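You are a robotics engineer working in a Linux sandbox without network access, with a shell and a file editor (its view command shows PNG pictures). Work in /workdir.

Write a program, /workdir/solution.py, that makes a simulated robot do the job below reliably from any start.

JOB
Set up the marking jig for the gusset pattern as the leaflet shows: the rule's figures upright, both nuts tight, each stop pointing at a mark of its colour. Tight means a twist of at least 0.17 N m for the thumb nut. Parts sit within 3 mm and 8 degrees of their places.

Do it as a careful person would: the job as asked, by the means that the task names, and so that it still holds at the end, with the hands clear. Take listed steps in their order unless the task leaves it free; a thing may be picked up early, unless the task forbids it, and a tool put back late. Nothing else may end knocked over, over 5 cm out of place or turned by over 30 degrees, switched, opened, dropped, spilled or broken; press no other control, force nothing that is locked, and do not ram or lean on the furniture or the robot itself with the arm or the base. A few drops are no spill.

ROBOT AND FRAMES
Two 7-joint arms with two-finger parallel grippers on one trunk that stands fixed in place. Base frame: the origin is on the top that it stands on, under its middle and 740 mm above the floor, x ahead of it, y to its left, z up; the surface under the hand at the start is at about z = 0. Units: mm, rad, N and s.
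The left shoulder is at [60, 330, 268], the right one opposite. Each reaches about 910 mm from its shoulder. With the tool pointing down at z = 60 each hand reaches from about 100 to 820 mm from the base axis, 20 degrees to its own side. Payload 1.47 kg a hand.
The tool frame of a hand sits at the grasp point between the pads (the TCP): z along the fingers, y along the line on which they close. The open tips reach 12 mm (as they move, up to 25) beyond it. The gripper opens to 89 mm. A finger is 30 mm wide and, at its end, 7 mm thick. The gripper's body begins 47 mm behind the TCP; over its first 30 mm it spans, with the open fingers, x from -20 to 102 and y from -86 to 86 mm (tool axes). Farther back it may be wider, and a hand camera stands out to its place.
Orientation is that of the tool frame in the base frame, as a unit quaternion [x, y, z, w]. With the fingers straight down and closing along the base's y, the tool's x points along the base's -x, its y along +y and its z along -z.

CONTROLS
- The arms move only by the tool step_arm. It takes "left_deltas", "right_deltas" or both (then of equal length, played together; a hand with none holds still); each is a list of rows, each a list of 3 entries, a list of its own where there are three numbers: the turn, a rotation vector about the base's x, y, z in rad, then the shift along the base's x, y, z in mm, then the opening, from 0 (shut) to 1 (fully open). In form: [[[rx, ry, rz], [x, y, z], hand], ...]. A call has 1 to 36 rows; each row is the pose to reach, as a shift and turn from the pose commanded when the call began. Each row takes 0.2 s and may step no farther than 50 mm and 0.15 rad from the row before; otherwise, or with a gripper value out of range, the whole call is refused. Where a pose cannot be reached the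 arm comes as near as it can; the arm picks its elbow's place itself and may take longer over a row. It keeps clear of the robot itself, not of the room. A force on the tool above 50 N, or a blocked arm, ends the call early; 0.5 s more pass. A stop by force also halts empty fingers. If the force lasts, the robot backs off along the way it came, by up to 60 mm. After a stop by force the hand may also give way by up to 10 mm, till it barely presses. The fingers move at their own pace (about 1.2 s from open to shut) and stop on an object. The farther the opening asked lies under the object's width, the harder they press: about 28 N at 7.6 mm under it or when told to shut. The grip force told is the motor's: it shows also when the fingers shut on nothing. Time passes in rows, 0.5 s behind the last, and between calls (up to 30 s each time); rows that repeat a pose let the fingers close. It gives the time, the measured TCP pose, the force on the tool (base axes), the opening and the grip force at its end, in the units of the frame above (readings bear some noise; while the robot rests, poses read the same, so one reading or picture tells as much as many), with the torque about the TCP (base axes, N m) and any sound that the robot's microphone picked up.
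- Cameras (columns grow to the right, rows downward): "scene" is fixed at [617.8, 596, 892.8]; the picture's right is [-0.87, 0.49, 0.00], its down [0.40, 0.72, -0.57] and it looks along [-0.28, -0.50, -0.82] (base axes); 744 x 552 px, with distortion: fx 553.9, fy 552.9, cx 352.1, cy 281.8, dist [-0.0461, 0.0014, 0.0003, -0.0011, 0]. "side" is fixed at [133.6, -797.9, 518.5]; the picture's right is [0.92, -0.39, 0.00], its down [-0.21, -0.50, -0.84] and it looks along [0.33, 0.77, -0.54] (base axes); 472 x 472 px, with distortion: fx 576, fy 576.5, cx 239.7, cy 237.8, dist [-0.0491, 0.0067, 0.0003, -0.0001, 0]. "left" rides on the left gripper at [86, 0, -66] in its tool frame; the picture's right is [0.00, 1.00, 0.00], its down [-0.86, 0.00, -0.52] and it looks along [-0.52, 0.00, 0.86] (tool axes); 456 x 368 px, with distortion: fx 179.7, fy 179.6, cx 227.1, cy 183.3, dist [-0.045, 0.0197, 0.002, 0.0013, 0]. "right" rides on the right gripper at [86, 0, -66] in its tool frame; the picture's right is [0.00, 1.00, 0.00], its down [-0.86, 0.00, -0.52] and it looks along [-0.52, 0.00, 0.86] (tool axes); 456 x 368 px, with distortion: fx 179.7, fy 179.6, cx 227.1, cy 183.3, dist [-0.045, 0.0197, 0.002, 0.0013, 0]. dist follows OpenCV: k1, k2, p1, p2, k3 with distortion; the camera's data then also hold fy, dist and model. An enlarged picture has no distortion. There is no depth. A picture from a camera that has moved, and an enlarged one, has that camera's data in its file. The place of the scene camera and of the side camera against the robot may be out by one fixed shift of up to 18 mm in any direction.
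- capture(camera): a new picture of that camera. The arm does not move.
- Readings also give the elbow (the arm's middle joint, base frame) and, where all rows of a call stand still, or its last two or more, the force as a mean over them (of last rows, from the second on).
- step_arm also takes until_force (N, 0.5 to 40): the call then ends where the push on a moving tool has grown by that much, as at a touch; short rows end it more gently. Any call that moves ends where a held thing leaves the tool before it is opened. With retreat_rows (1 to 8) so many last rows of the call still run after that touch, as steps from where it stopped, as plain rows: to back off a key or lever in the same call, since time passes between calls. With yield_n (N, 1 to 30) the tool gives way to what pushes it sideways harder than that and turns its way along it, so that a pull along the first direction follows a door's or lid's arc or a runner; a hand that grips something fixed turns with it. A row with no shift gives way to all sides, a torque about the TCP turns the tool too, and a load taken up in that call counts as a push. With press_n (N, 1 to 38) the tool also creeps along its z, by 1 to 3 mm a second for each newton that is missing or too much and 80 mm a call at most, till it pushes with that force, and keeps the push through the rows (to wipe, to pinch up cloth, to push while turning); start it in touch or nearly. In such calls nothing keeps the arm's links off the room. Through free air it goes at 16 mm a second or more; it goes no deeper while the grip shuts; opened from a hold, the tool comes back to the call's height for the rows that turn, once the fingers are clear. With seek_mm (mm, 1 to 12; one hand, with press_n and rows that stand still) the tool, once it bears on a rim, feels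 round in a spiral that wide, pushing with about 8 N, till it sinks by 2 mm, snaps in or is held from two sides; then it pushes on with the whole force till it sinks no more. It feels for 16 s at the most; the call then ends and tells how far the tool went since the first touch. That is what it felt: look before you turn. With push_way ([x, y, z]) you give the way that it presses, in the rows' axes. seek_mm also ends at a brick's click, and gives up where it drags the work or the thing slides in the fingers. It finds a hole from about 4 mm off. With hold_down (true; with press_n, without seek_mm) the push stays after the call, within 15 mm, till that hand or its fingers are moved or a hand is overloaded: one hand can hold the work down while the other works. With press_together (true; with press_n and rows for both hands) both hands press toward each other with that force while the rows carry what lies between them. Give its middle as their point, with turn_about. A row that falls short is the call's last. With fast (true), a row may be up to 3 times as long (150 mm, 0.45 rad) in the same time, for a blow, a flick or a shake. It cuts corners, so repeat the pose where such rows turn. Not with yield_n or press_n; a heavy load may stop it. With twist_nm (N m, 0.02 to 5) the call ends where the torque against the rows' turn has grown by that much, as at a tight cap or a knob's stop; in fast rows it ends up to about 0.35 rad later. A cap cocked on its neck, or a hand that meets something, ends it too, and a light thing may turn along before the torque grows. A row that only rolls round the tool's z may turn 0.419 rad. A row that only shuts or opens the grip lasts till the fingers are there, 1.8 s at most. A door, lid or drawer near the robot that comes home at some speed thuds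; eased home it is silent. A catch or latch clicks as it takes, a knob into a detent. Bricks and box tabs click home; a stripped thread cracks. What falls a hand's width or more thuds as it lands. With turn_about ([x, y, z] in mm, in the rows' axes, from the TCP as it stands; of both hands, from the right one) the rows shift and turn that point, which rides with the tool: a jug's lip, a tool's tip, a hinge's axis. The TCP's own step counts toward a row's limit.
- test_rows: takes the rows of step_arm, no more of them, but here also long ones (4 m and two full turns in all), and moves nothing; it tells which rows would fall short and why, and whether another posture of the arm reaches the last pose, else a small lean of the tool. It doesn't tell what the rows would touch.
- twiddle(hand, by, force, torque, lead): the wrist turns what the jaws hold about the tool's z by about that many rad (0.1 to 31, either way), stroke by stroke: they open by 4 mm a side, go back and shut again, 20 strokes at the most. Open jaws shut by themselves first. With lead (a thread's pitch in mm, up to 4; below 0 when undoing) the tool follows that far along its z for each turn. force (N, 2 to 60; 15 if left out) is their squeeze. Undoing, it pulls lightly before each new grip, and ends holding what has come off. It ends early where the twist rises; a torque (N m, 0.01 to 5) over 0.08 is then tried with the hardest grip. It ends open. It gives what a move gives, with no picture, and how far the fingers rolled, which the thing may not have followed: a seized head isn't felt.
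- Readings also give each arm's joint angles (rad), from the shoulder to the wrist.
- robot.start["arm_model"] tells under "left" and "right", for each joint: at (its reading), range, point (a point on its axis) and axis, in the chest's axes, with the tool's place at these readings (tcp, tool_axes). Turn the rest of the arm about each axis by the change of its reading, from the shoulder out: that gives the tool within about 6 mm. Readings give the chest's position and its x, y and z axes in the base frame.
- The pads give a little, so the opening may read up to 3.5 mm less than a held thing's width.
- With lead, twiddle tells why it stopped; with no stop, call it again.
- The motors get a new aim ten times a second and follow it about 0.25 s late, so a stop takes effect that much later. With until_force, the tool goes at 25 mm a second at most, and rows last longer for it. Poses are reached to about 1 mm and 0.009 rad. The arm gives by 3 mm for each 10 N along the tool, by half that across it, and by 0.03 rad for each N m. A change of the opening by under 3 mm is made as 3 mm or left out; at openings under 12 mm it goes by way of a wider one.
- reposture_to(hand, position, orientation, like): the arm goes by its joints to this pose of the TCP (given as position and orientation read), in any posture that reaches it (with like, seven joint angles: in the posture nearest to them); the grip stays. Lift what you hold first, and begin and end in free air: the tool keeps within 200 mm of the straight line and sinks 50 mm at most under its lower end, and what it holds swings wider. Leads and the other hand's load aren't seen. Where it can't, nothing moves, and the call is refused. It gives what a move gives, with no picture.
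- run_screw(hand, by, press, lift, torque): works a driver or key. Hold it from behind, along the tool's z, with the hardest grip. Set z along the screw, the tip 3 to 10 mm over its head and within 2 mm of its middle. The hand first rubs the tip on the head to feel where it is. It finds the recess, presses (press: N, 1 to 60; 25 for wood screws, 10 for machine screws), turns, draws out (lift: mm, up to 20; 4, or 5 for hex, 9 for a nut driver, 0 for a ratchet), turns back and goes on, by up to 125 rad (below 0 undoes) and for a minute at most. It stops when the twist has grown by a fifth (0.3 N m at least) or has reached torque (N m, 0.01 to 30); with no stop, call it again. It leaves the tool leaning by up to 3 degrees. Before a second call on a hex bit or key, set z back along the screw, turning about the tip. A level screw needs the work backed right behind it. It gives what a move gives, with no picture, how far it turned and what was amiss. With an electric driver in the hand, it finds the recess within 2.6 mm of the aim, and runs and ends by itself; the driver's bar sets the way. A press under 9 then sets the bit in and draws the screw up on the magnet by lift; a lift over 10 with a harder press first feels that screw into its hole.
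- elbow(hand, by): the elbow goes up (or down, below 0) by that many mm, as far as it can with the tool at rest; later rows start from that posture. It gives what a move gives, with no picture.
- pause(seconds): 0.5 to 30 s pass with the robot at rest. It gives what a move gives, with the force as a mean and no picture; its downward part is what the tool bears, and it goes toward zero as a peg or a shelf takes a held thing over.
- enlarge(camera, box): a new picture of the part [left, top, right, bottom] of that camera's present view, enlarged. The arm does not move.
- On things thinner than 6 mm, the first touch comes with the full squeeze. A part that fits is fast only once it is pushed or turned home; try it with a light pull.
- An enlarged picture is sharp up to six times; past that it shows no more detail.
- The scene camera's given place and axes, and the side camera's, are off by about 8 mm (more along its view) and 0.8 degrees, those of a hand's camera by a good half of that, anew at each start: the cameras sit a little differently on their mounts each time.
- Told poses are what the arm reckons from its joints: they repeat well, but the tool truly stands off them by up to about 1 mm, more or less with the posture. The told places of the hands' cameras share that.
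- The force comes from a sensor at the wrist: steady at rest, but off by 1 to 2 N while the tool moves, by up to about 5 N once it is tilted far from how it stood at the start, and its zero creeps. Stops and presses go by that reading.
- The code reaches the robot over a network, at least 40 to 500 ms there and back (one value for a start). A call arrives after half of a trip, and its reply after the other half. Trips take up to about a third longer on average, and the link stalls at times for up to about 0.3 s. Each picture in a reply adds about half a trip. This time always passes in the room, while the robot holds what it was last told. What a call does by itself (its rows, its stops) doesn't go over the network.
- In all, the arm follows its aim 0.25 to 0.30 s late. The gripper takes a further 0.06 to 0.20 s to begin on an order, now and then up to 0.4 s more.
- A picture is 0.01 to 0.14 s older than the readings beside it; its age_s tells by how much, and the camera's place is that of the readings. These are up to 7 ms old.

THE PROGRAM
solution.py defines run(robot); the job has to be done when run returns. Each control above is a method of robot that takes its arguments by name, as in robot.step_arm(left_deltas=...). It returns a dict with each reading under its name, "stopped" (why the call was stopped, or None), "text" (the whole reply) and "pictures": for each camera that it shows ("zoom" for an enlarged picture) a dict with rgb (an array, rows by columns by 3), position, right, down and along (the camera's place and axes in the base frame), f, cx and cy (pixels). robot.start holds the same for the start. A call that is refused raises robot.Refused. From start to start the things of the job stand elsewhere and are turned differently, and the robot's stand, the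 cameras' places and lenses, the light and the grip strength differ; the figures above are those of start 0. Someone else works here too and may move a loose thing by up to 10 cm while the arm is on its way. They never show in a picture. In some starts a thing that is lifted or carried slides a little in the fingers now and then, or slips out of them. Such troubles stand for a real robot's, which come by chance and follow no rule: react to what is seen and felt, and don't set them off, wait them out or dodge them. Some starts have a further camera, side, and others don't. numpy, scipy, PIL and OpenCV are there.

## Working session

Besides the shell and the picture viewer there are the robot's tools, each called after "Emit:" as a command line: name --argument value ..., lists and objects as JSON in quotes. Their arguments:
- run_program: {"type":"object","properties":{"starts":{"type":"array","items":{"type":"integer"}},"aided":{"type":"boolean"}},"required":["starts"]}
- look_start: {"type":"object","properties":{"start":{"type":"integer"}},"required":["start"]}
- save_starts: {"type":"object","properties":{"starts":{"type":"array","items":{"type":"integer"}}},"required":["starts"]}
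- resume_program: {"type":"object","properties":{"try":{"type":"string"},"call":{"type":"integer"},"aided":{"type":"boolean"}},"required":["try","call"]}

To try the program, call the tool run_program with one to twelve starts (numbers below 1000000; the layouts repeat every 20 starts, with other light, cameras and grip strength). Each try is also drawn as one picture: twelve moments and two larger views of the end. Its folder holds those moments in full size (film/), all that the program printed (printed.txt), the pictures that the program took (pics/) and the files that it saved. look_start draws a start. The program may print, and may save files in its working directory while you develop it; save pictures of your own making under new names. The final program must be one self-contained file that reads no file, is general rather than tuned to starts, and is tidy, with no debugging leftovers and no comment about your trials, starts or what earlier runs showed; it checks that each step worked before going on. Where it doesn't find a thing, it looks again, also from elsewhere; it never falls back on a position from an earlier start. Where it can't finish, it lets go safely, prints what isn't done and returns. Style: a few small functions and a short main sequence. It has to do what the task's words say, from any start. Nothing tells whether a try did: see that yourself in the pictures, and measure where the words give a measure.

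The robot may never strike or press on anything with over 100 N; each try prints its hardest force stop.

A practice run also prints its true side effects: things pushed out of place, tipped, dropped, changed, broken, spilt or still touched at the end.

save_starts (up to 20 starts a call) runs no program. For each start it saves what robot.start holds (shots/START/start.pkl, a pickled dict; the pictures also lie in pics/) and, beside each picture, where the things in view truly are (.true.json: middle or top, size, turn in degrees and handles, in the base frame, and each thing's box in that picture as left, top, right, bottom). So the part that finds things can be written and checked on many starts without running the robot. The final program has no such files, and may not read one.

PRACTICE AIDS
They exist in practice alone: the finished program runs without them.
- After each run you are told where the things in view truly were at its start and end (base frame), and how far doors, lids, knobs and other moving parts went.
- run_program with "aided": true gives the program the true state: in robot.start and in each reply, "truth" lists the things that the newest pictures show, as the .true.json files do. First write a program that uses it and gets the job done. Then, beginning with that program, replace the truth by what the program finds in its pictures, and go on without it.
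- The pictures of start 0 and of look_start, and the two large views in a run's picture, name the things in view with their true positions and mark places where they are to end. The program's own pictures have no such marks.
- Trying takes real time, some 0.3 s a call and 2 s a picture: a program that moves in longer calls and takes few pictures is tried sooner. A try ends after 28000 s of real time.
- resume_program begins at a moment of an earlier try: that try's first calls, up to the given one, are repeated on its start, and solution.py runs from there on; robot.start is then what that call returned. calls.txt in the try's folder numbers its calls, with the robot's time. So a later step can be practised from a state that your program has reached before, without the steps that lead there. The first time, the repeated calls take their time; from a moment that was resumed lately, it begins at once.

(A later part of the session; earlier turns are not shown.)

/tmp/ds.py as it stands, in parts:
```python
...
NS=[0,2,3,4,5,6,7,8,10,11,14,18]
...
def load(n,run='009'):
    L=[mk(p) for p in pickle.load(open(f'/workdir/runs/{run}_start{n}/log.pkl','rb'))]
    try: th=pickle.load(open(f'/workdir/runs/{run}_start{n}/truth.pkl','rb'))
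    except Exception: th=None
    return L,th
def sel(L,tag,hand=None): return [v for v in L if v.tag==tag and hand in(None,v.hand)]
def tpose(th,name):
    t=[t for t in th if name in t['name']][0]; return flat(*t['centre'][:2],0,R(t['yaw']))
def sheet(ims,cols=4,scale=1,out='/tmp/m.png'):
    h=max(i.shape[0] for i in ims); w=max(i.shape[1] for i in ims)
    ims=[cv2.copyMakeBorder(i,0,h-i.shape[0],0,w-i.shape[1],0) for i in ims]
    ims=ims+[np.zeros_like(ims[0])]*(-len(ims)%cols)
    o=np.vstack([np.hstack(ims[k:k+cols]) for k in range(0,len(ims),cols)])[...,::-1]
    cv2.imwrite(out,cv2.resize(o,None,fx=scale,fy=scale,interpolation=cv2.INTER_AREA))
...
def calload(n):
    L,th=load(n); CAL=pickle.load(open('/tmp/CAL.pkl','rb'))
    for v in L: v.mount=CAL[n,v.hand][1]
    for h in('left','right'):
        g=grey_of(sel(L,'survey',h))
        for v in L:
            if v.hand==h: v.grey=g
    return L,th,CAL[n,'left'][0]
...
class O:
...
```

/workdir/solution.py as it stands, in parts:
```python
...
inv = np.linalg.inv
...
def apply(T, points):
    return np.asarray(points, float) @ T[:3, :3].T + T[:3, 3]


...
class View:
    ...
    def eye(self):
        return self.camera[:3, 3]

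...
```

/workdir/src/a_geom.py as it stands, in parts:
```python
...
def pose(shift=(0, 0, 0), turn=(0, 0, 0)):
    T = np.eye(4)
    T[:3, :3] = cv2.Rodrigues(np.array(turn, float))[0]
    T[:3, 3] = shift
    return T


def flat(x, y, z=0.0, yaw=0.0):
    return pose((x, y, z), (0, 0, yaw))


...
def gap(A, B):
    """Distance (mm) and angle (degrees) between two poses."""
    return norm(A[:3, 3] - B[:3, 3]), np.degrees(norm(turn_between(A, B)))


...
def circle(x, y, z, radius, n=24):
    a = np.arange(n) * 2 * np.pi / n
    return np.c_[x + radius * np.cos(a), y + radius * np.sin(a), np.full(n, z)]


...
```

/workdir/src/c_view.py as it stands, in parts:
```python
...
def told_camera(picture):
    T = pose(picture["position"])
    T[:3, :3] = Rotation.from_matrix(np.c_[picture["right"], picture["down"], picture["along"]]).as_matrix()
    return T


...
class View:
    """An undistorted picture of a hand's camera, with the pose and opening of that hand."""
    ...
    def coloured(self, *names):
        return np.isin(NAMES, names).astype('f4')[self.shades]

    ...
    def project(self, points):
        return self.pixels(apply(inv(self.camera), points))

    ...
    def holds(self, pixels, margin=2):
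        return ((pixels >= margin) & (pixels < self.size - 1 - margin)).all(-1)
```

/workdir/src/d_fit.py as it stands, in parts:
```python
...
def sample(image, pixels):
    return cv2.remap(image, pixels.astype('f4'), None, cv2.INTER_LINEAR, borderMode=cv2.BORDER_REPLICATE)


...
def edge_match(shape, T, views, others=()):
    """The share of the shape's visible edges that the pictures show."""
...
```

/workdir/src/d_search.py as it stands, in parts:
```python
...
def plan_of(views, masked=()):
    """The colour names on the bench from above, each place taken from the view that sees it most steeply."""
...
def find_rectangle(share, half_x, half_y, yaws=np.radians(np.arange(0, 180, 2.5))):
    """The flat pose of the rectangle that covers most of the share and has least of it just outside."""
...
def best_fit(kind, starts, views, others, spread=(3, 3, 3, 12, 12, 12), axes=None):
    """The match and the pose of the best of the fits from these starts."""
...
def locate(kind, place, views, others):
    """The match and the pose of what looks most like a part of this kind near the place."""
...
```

View /tmp/m.png

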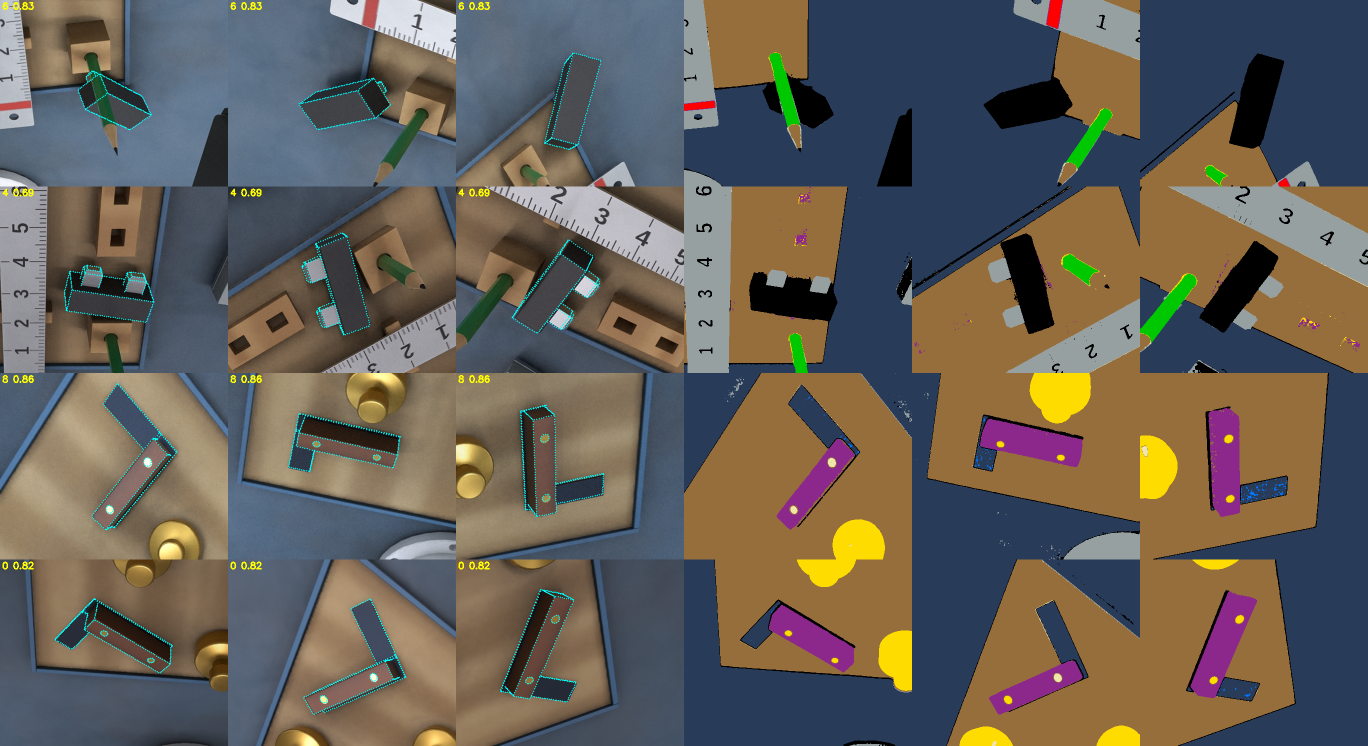

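```bash
cd /workdir
cat > /tmp/b1.py <<'E'
exec(open('/tmp/ds.py').read())
cv2.setNumThreads(1)
TR=pickle.load(open('/tmp/TR.pkl','rb')); LF=pickle.load(open('/tmp/LF.pkl','rb'))
def find_leaflet(views):
    face = np.array([(x, y, 5 + x * 265 / 154) for x in (2, 20, 40, 60) for y in np.linspace(-206, 206, 15)])
    around = np.vstack([face[:15] - (12, 0, 8), face[::15] - (0, 12, 0), face[14::15] + (0, 12, 0)])
    places = np.array(list(itertools.product(np.arange(440, 680, 4), np.arange(-360, 360, 4), [0])))
    def pale(points):
        pixels = [v.project(places[:, None] + points) for v in views]
        return sum((sample(v.coloured("pale"), p) - 0.5) * v.holds(p) for v, p in zip(views, pixels)).clip(-.5,.5).mean(1)
    return pose(places[(pale(face) - pale(around)).argmax()])
ims=[]
for n in NS:
    L,th,J=calload(n); V=sel(L,'survey'); t=time.time()
    P=plan_of(V)
    wood=np.isin(P,('wood','cream','gold','brown','red')); side=PLAN[...,1]>0
    out=[]
    for h,sh,m in(('left',LEFT_TRAY,side),('right',RIGHT_TRAY,~side)):
        c=find_rectangle(wood*m,155,105); vs=sel(L,'survey',h)
        r=[fit(sh,c@flat(0,0,0,k),vs,(6,6,.3,.1,.1,2),slides=(10,6)) for k in(0,np.pi)]
        e=[edge_match(sh,T,vs) for T in r]; T=r[int(np.argmax(e))]
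        out.append((np.round(sorted(e),2).tolist(),np.round(gap(T,TR[n,h]),1).tolist()))
        if h=='left':
            for k,name,y in((RULE,'rule',-19),(PATTERN,'pattern',59)):
                m_,Tp=best_fit(k,around(k,T@flat(0,y,21),(3,3,0,0,0,0)),sel(L,'tray',h),[O(sh,T)],(3,3,1,.5,.5,1))
                m2,_=best_fit(k,around(k,T@flat(0,y,21,np.pi),(3,3,0,0,0,0)),sel(L,'tray',h),[O(sh,T)],(3,3,1,.5,.5,1))
                tt=tpose(th,name); out.append((round(float(m_),2),round(float(m2),2),(Tp[:3,3]-tt[:3,3]).round(1).tolist()))
    lf=fit(LEAFLET,find_leaflet(V),V,(6,6,.3,.1,.1,2),slides=(10,6))
    print(n,out,np.round(gap(lf,LF[n]),1),round(edge_match(LEAFLET,lf,V),2))
E
export OMP_NUM_THREADS=1 OPENBLAS_NUM_THREADS=1 PYTHONUNBUFFERED=1; time python3 /tmp/b1.py
```

```text
0 [([0.34, 0.48], [1.4, 1.0]), (0.81, 0.77, [0.2, 0.2, 21.2]), (0.8, 0.71, [1.6, 0.1, 22.0]), ([0.39, 0.75], [0.9, 0.3])] [9.1 0.8] 0.52
2 [([0.4, 0.67], [1.1, 0.1]), (0.82, 0.77, [0.8, 0.6, 21.2]), (0.82, 0.71, [0.8, 1.1, 21.0]), ([0.45, 0.63], [3.0, 1.2])] [0.4 0.1] 0.84
3 [([0.44, 0.6], [2.9, 0.2]), (0.79, 0.75, [1.5, 0.9, 20.8]), (0.81, 0.68, [1.3, 1.0, 21.3]), ([0.43, 0.69], [0.8, 0.2])] [0.6 0.1] 0.83
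4 [([0.41, 0.63], [1.0, 0.2]), (0.81, 0.78, [0.1, -0.2, 21.1]), (0.84, 0.72, [-1.6, -0.5, 20.4]), ([0.39, 0.78], [1.8, 0.1])] [0.8 0.2] 0.9
5 [([0.35, 0.57], [1.1, 0.1]), (0.81, 0.77, [-1.8, 0.0, 22.0]), (0.82, 0.72, [-1.5, 0.5, 22.7]), ([0.4, 0.74], [1.0, 0.1])] [5. 1.] 0.9
6 [([0.33, 0.59], [1.2, 0.2]), (0.81, 0.77, [0.7, 0.9, 20.7]), (0.84, 0.72, [1.2, 0.7, 21.2]), ([0.36, 0.76], [0.3, 0.3])] [0.3 0.1] 0.93
7 [([0.44, 0.54], [1.0, 0.4]), (0.83, 0.77, [0.3, 0.5, 21.3]), (0.85, 0.73, [-1.3, 0.2, 21.9]), ([0.46, 0.73], [0.6, 0.2])] [0.7 0.1] 0.86
8 [([0.47, 0.66], [1.3, 0.5]), (0.84, 0.8, [-0.2, -0.2, 20.9]), (0.85, 0.73, [1.1, -0.2, 21.1]), ([0.43, 0.72], [0.2, 0.1])] [35.9  2.1] 0.3
10 [([0.48, 0.65], [1.4, 0.2]), (0.85, 0.79, [0.1, 0.3, 20.7]), (0.86, 0.73, [-1.6, 0.6, 20.9]), ([0.43, 0.78], [0.4, 0.4])] [0.3 0.1] 0.9
11 [([0.43, 0.55], [2.4, 1.1]), (0.85, 0.8, [0.1, 0.6, 20.7]), (0.84, 0.72, [-1.1, 1.1, 20.8]), ([0.36, 0.77], [0.8, 0.3])] [0.5 0.1] 0.89
14 [([0.4, 0.51], [2.0, 0.5]), (0.81, 0.76, [-0.5, 1.0, 21.4]), (0.79, 0.7, [0.4, 0.6, 21.9]), ([0.42, 0.7], [2.1, 0.6])] [0.6 0.2] 0.94
18 [([0.37, 0.64], [0.9, 0.2]), (0.84, 0.77, [-0.6, 0.5, 20.7]), (0.82, 0.7, [1.3, 0.1, 20.9]), ([0.51, 0.79], [0.5, 0.3])] [0.6 0.1] 0.89
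real	0m43.603s
user	0m42.150s
sys	0m1.222s
```

```bash
cd /workdir; cat > /tmp/b2.py <<'E'
exec(open('/tmp/ds.py').read())
import json,glob
ims=[]
for n in (0,8,10,3,11,7):
    st=pickle.load(open(f'shots/{n}/start.pkl','rb'))
    print(n,list(st['pictures']),np.round(st['chest position']),[np.round(st['arm_model'][s]['point'][0]) for s in('left','right')])
    for cam in ('scene','side'):
        if cam not in st['pictures']: continue
        p=st['pictures'][cam]; v=View(p,told_camera(p),np.eye(4),0,None); im=v.rgb.copy()
        for x in(-100,0,100,200):
            for z in(0,100,200,300,400):
                u=v.project(np.array([x,0,z])); cv2.circle(im,tuple(u.round().astype(int).tolist()),2,(255,0,0) if x==0 else (255,255,0),-1)
        c=v.project(np.array([50,0,200])).astype(int); im=cv2.copyMakeBorder(im,300,300,300,300,0)[c[1]+300-170:c[1]+300+170,c[0]+300-170:c[0]+300+170]
        ims.append(im.copy())
sheet(ims[:8],4,1.1)
E
python3 /tmp/b2.py
```

```text
0 ['scene', 'right', 'left', 'side'] [  0.   0. 268.] [array([ 60., 330.,   0.]), array([  60., -330.,    0.])]
8 ['scene', 'right', 'left', 'side'] [  0.  -0. 268.] [array([ 60., 330.,   0.]), array([  60., -330.,    0.])]
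10 ['scene', 'right', 'left', 'side'] [ -0.   0. 268.] [array([ 60., 330.,   0.]), array([  60., -330.,    0.])]
3 ['scene', 'right', 'left', 'side'] [ -0.   0. 268.] [array([ 60., 330.,   0.]), array([  60., -330.,    0.])]
11 ['scene', 'right', 'left', 'side'] [  0.  -0. 268.] [array([ 60., 330.,   0.]), array([  60., -330.,    0.])]
7 ['scene', 'right', 'left', 'side'] [  0.  -0. 268.] [array([ 60., 330.,   0.]), array([  60., -330.,    0.])]
```

View /tmp/m.png

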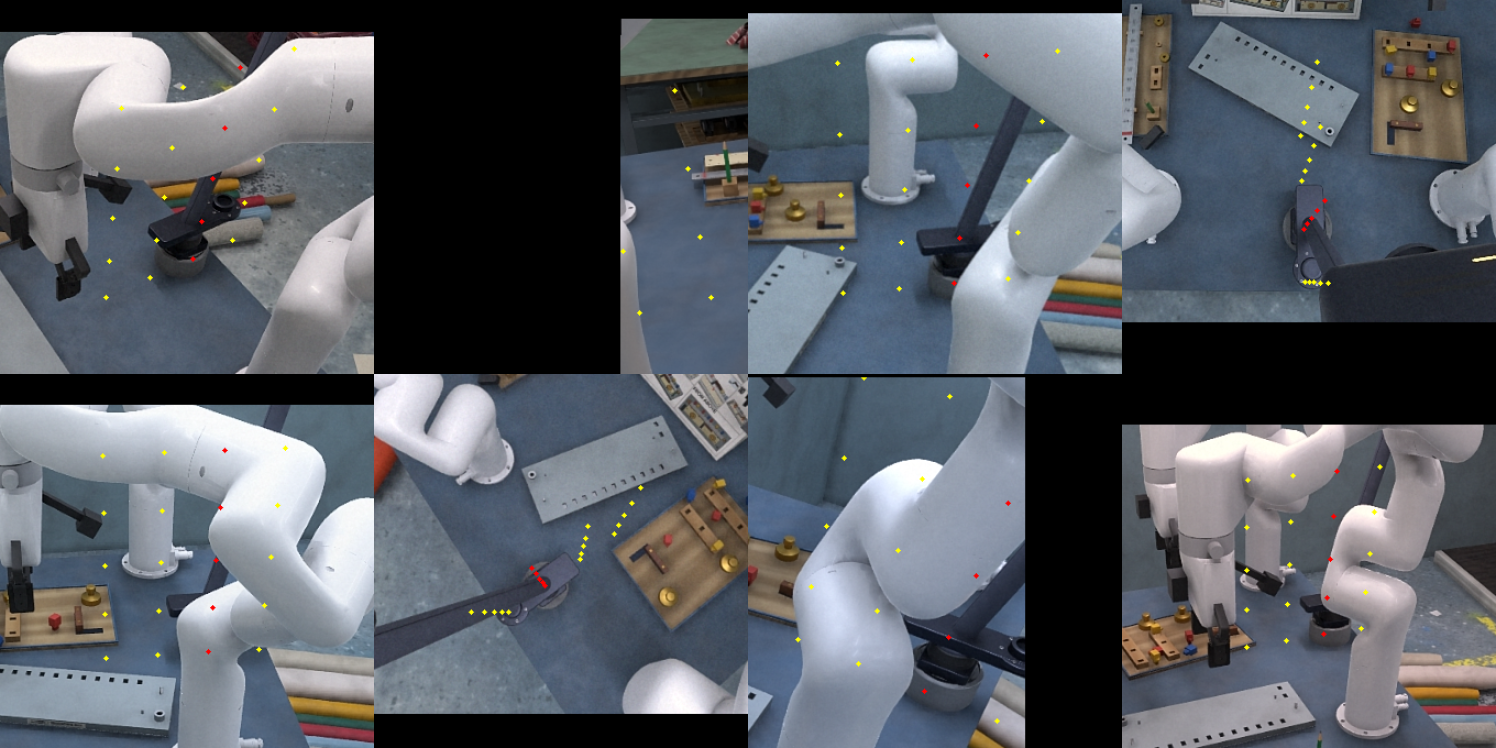

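```bash
cd /workdir; head -12 runs/009_start0/printed.txt | cut -c1-220; grep -n -B6 -A10 "twiddle" runs/008_start0/solution.py | tail -50; grep -n -i "twiddle\|until\|stop" runs/008_start0/printed.txt | cut -c1-260 | head -24; python3 -c "
import pickle,numpy as np
st=pickle.load(open('shots/0/start.pkl','rb')); m=st['arm_model']['left']; print(m['range']); print(m['at']); print(m['point'])"
```

```text
True
True
left True [ 1.1 -0.  -0.6  2.2 -0.   0.9 -2.4]
left True [ 1.  -0.1 -0.5  2.3 -0.1  0.9 -0.8]
left True [ 0.9 -0.1 -0.3  2.3 -0.1  0.9  0.9]
left True [ 0.8 -0.  -0.2  2.2 -0.   0.9  2.4]
left True [ 1.1 -0.8 -0.9  2.4 -0.6  1.4 -1.4]
left True [ 0.8 -0.3 -0.8  2.2 -0.3  1.2  0.2]
left True [ 0.2 -0.5 -0.4  2.4 -0.2  1.2  2.2]
right True [ 1.6  0.1 -1.1  2.1  0.1  1.  -2.5]
right True [ 1.7 -0.1 -1.1  2.3 -0.1  0.9 -0.7]
right True [ 1.5 -0.1 -0.8  2.3 -0.1  0.9  0.9]
1:['stopped', 'text', 'time_s', 'left_position', 'left_orientation', 'left_contact_force', 'left_moment', 'left_width', 'left_gripper_force', 'left_joint angles', 'left_elbow', 'right_position', 'right_orientation', 'right_contact_force', 'right_moment', 'righ
31:stop grip None [ 417.3 -288.8   56.9] w 20.0 F [0.2 0.5 0.7] M [-0.06  0.05  0.01] g 27.8 t 336.4 ["right joints allow a turn about the tool's z of: [4.363, -2.443]"]
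32:stop out None [ 417.3 -289.2   75.4] w 20.0 F [0.3 0.7 0.1] M [-0.11  0.06  0.01] g 27.6 t 338.9 ["right joints allow a turn about the tool's z of: [4.363, -2.443]"]
33:stop lower None [452.2  -4.8  55.9] w 20.0 F [0.4 0.6 0.6] M [-0.08  0.07  0.02] g 27.6 t 351.3 []
[[-3.05433, 3.05433], [-2.02458, 2.05949], [-3.05433, 3.05433], [-0.05236, 3.15905], [-3.05433, 3.05433], [-1.65806, 3.10669], [-3.05433, 3.05433]]
[1.07058, -0.45152, -0.4105, 2.1663, -0.17802, 1.39522, -2.41309]
[[60.0, 330.0, 0.0], [60.0, 330.0, 0.0], [-1.3, 442.2, 263.7], [37.8, 414.2, 284.7], [308.5, 191.1, 300.4], [308.5, 191.1, 300.4], [365.4, 140.4, 203.5]]
```

```bash
cd /workdir; grep -n -B7 -A6 "twiddle" runs/007_start0/solution.py runs/010_start0/solution.py | cut -d- -f3- | cut -c1-220| tail -44; cut -c1-330 runs/007_start0/printed.txt | grep -i -A1 "tw\|nut" | head -24;  cut -c1-300 runs/010_start0/printed.txt | head; grep -n -i "def run" -A14 runs/009_start0/solution.py | cut -c1-200
```

```text
    L.move(pointing_down(474,301,43,R(90)),stride=25); say(L,'down'); close(L,'nut pre')
    L.grip(21); say(L,'grip'); close(L,'nut gripped')
    L.move(pointing_down(474,301,140,R(90))); close(L,'nut up')
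    L.move(pointing_down(423,188,140,R(90)))
    L.move(pointing_down(423,188,69,R(90)),stride=25); close(L,'nut hover')
    L.move(pointing_down(423,188,50,R(90)),stride=1.5,until_force=4); say(L,'lower'); close(L,'nut low')
    for k in range(4):
runs/007_start0/solution.py:386:        L.reply=robot.twiddle(hand='left',by=20,lead=1.0,torque=0.25); print(L.reply['text']); L.pose=L.measured(); close(L,'tw')
    L.asked=40
    L.move(pointing_down(423,188,140,R(90)));shot(L,'nut done')
    save()

    L.move(pointing_down(474,301,120,R(90))); L.move(pointing_down(474,301,43,R(90)),stride=25); L.grip(0)
    L.move(pointing_down(474,301,140,R(90))); L.move(pointing_down(423,188,140,R(90))); L.move(pointing_down(423,188,69,R(90)),stride=25)
    L.move(pointing_down(423,188,50,R(90)),stride=1.5,until_force=4); say(L,'lower')
    def peek():
        r=robot.capture(camera='left'); print('   ',[(t['centre'],t['yaw'],t['tilt']) for t in r['truth'] if 'nut' in t['name']])
    peek()
    for by,tq in ((31,.2),(31,.2),(31,.2),(3,.2),(3,.25),(3,.3),(3,.4),(3,.5),(3,.7)):
runs/010_start0/solution.py:391:        L.reply=robot.twiddle(hand='left',by=by,lead=1.0,torque=tq); say(L,'tw %g'%tq); peek()
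    save()
stopped: the twist at the wrist rose to the torque asked for
time_s: 241.3
--
stopped: the twist at the wrist rose to the torque asked for
True [ 1.6 -0.5 -0.8  2.7  1.  -0.1  0.1]
True [ 1.6 -0.5 -0.8  2.7  1.  -0.1  0.1]
True [ 1.3 -0.4 -0.5  2.7  1.4  0.   1.3]
True [ 1.3 -0.4 -0.5  2.7  1.4  0.   1.3]
True [ 1.5 -0.5 -0.9  2.8  0.2 -0.1 -0.8]
True [ 1.5 -0.5 -0.9  2.8  0.2 -0.1 -0.8]
lower None [423.2 187.8  59.6] w 23.6 F [0.2 0.  0.6] M [0.   0.06 0.01] g 27.8 t 82.8 []
    [([423.0, 188.0, 36.0], -99.0, 0)]
tw 0.2 None [423.  187.9  57.5] w 35.6 F [-0.1  0.   0.2] M [-0.02 -0.01  0.03] g 0.1 t 143.3 ['fingers rolled: 17.104', 'strokes: 6']
    [([423.0, 188.0, 33.0], 0.0, 0)]
366:def run(robot):
367-    t0=time.time()
368-    A={h:Arm(robot,h) for h in('left','right')}
369-    th={(t['name'],tuple(t['centre'])):t for t in robot.start['truth']}
370-    pickle.dump(list(th.values()),open('truth.pkl','wb'))
371-    th=list(th.values())
372-    jig=[t for t in th if 'jig' in t['name']][0]; J=flat(*jig['centre'][:2],0,R(jig['yaw']))
373-    for h,s in(('left',1),('right',-1)):
374-        a=A[h]; print(a.move(pointing_down(330,330*s,380)))
375-    for h in A: tiles(A[h],'survey')
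376-    A['right'].move(pointing_down(230,-560,280,R(-90)))
377-    for h,s in(('left',1),('right',-1)):
378-        a=A[h]
379-        pts=apply(J,[(x,30,20) for x in(-90,0,90)]); P=pts[np.argmin(norm(pts[:,:2]-(400,150*s),axis=1))]
380-        az=np.degrees(np.arctan2(P[1]-330*s,P[0]-60))
```

```bash
cd /workdir; cut -c1-200 runs/010_start0/printed.txt | tail -19; sed -n '/^def run/,$p' runs/010_start0/solution.py | head -14 | cut -c1-200; grep -n "joint angles\|rolled\|strokes\|allow" runs/007_start0/printed.txt | cut -c1-200 | head -20; python3 - <<'E'
import json,glob,pickle,numpy as np
exec(open('/tmp/ds.py').read())
LF=pickle.load(open('/tmp/LF.pkl','rb'))
for n in NS:
    L,th,J=calload(n); s=apply(inv(LF[n])@J,[(-168,23,0),(168,23,0)]); print(n,s[:,:2].round().tolist(),apply(J,[(-168,23,0),(168,23,0)])[:,:2].round().tolist())
E
```

```text
    [([423.0, 188.0, 36.0], -99.0, 0)]
tw 0.2 None [423.  187.9  57.5] w 35.6 F [-0.1  0.   0.2] M [-0.02 -0.01  0.03] g 0.1 t 143.3 ['fingers rolled: 17.104', 'strokes: 6']
    [([423.0, 188.0, 33.0], 0.0, 0)]
tw 0.2 None [423.3 187.9  54. ] w 35.6 F [0.  0.1 0.2] M [-0.03  0.    0.01] g 0.1 t 203.5 ['fingers rolled: 15.882', 'strokes: 6']
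    [([423.0, 188.0, 31.0], 169.0, 0)]
tw 0.2 the twist at the wrist rose to the torque asked for [422.8 187.6  53. ] w 36.0 F [-0.2 -0.1  0. ] M [ 0.01 -0.04  0.  ] g 0.0 t 238.4 ['fingers rolled: 4.643', 'strokes: 4']
    [([423.0, 188.0, 30.0], -107.0, 0)]
tw 0.2 the twist at the wrist rose to the torque asked for [422.7 187.3  52.7] w 36.0 F [-0.1  0.1  0. ] M [-0.03 -0.03  0.  ] g 0.0 t 271.2 ['fingers rolled: 2.339', 'strokes: 5']
    [([423.0, 188.0, 30.0], -110.0, 0)]
tw 0.25 the twist at the wrist rose to the torque asked for [422.9 187.3  52.1] w 35.6 F [0.  0.3 0.1] M [-0.06  0.01  0.01] g 0.0 t 287.5 ['fingers rolled: 0.908', 'strokes: 2']
    [([423.0, 188.0, 30.0], -111.0, 0)]
tw 0.3 None [423.1 187.8  51.7] w 36.0 F [-0.1  0.4  0. ] M [-0.07 -0.02  0.01] g 0.0 t 307.1 ['fingers rolled: 3.002', 'strokes: 2']
    [([423.0, 188.0, 30.0], -112.0, 0)]
tw 0.4 None [422.7 187.7  51.1] w 36.8 F [-0.1  0.1 -0.1] M [-0.05 -0.02  0.01] g 0.2 t 332.6 ['fingers rolled: 3.002', 'strokes: 3']
    [([423.0, 188.0, 30.0], -112.0, 0)]
tw 0.5 None [422.8 187.9  50.4] w 35.6 F [-0.3  0.   0.1] M [-0.02 -0.04  0.02] g 0.1 t 357.4 ['fingers rolled: 3.002', 'strokes: 3']
    [([423.0, 188.0, 30.0], -113.0, 0)]
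tw 0.7 None [423.1 188.1  48.9] w 35.6 F [0. 0. 0.] M [-0.01  0.    0.  ] g 0.0 t 381.1 ['fingers rolled: 3.002', 'strokes: 3']
    [([423.0, 188.0, 30.0], -113.0, 0)]
def run(robot):
    L=Arm(robot,'left'); Rr=Arm(robot,'right')
    sc=robot.start['pictures']['scene']; C=told_camera(sc)
    L.move(pointing_down(230,560,280,R(90)))
    P=np.array([400,-40,200.]); ray=unit(P-C[:3,3]); z=unit(C[:3,1]-ray*(C[:3,1]@ray))
    out=[]
    for y,w in ((ray,88.8),(ray,20),(np.cross(z,ray),20),(np.cross(z,ray),88.8),(-np.cross(z,ray),20),(-np.cross(z,ray),50)):
        Rr.asked=w; ok=Rr.move(frame(P,y,z)); Rr.play([Rr.pose]*5); print(ok,Rr.reading('joint angles').round(1))
        for back,half in ((10,62),(120,150)):
            q=apply(inv(C),P-z*back); u=np.array([sc['cx'],sc['cy']])+sc['f']*q[:2]/q[2]
            p=robot.enlarge(camera='scene',box=[u[0]-half,u[1]-half*.742,u[0]+half,u[1]+half*.742])['pictures']['zoom']
            out.append((p,Rr.measured(),Rr.opening))
    pickle.dump(out,open('hand.pkl','wb'))
    Rr.move(pointing_down(230,-560,280,R(-90)))
23:left_joint angles: [0.154, 0.079, 0.215, 2.525, -0.024, 0.552, -2.585]
32:right_joint angles: [0.351, -1.157, -0.777, 2.405, -0.709, 1.714, -1.717]
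36:fingers rolled: 17.104
37:strokes: 6
46:left_joint angles: [0.047, 0.089, 0.321, 2.524, -0.065, 0.546, -2.735]
55:right_joint angles: [0.351, -1.157, -0.777, 2.405, -0.709, 1.712, -1.717]
59:fingers rolled: 15.882
60:strokes: 6
69:left_joint angles: [0.173, 0.093, 0.199, 2.522, -0.051, 0.546, -0.553]
78:right_joint angles: [0.351, -1.157, -0.777, 2.405, -0.707, 1.712, -1.717]
82:fingers rolled: 4.712
83:strokes: 4
93:left_joint angles: [0.162, 0.098, 0.209, 2.522, -0.056, 0.539, -0.684]
102:right_joint angles: [0.351, -1.157, -0.775, 2.405, -0.707, 1.712, -1.717]
106:fingers rolled: 2.147
107:strokes: 5
0 [[-144.0, 167.0], [-150.0, -169.0]] [[423.0, 188.0], [423.0, -148.0]]
2 [[-96.0, -44.0], [-402.0, 95.0]] [[475.0, 55.0], [171.0, 199.0]]
3 [[-385.0, 68.0], [-50.0, 88.0]] [[196.0, 276.0], [531.0, 287.0]]
4 [[-196.0, 86.0], [-241.0, -247.0]] [[356.0, 185.0], [324.0, -150.0]]
5 [[-148.0, 206.0], [-141.0, -130.0]] [[421.0, 189.0], [423.0, -147.0]]
6 [[-70.0, 116.0], [-377.0, -20.0]] [[492.0, 81.0], [182.0, -50.0]]
7 [[-80.0, -9.0], [-408.0, 64.0]] [[489.0, -211.0], [159.0, -147.0]]
8 [[-77.0, 140.0], [-239.0, -155.0]] [[433.0, 204.0], [264.0, -87.0]]
10 [[-81.0, -125.0], [-408.0, -46.0]] [[435.0, 78.0], [109.0, 159.0]]
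11 [[-397.0, -73.0], [-144.0, 147.0]] [[126.0, -4.0], [378.0, 218.0]]
14 [[-73.0, -31.0], [-407.0, -2.0]] [[499.0, 139.0], [164.0, 167.0]]
18 [[-43.0, -95.0], [-379.0, -113.0]] [[530.0, 75.0], [194.0, 57.0]]
```

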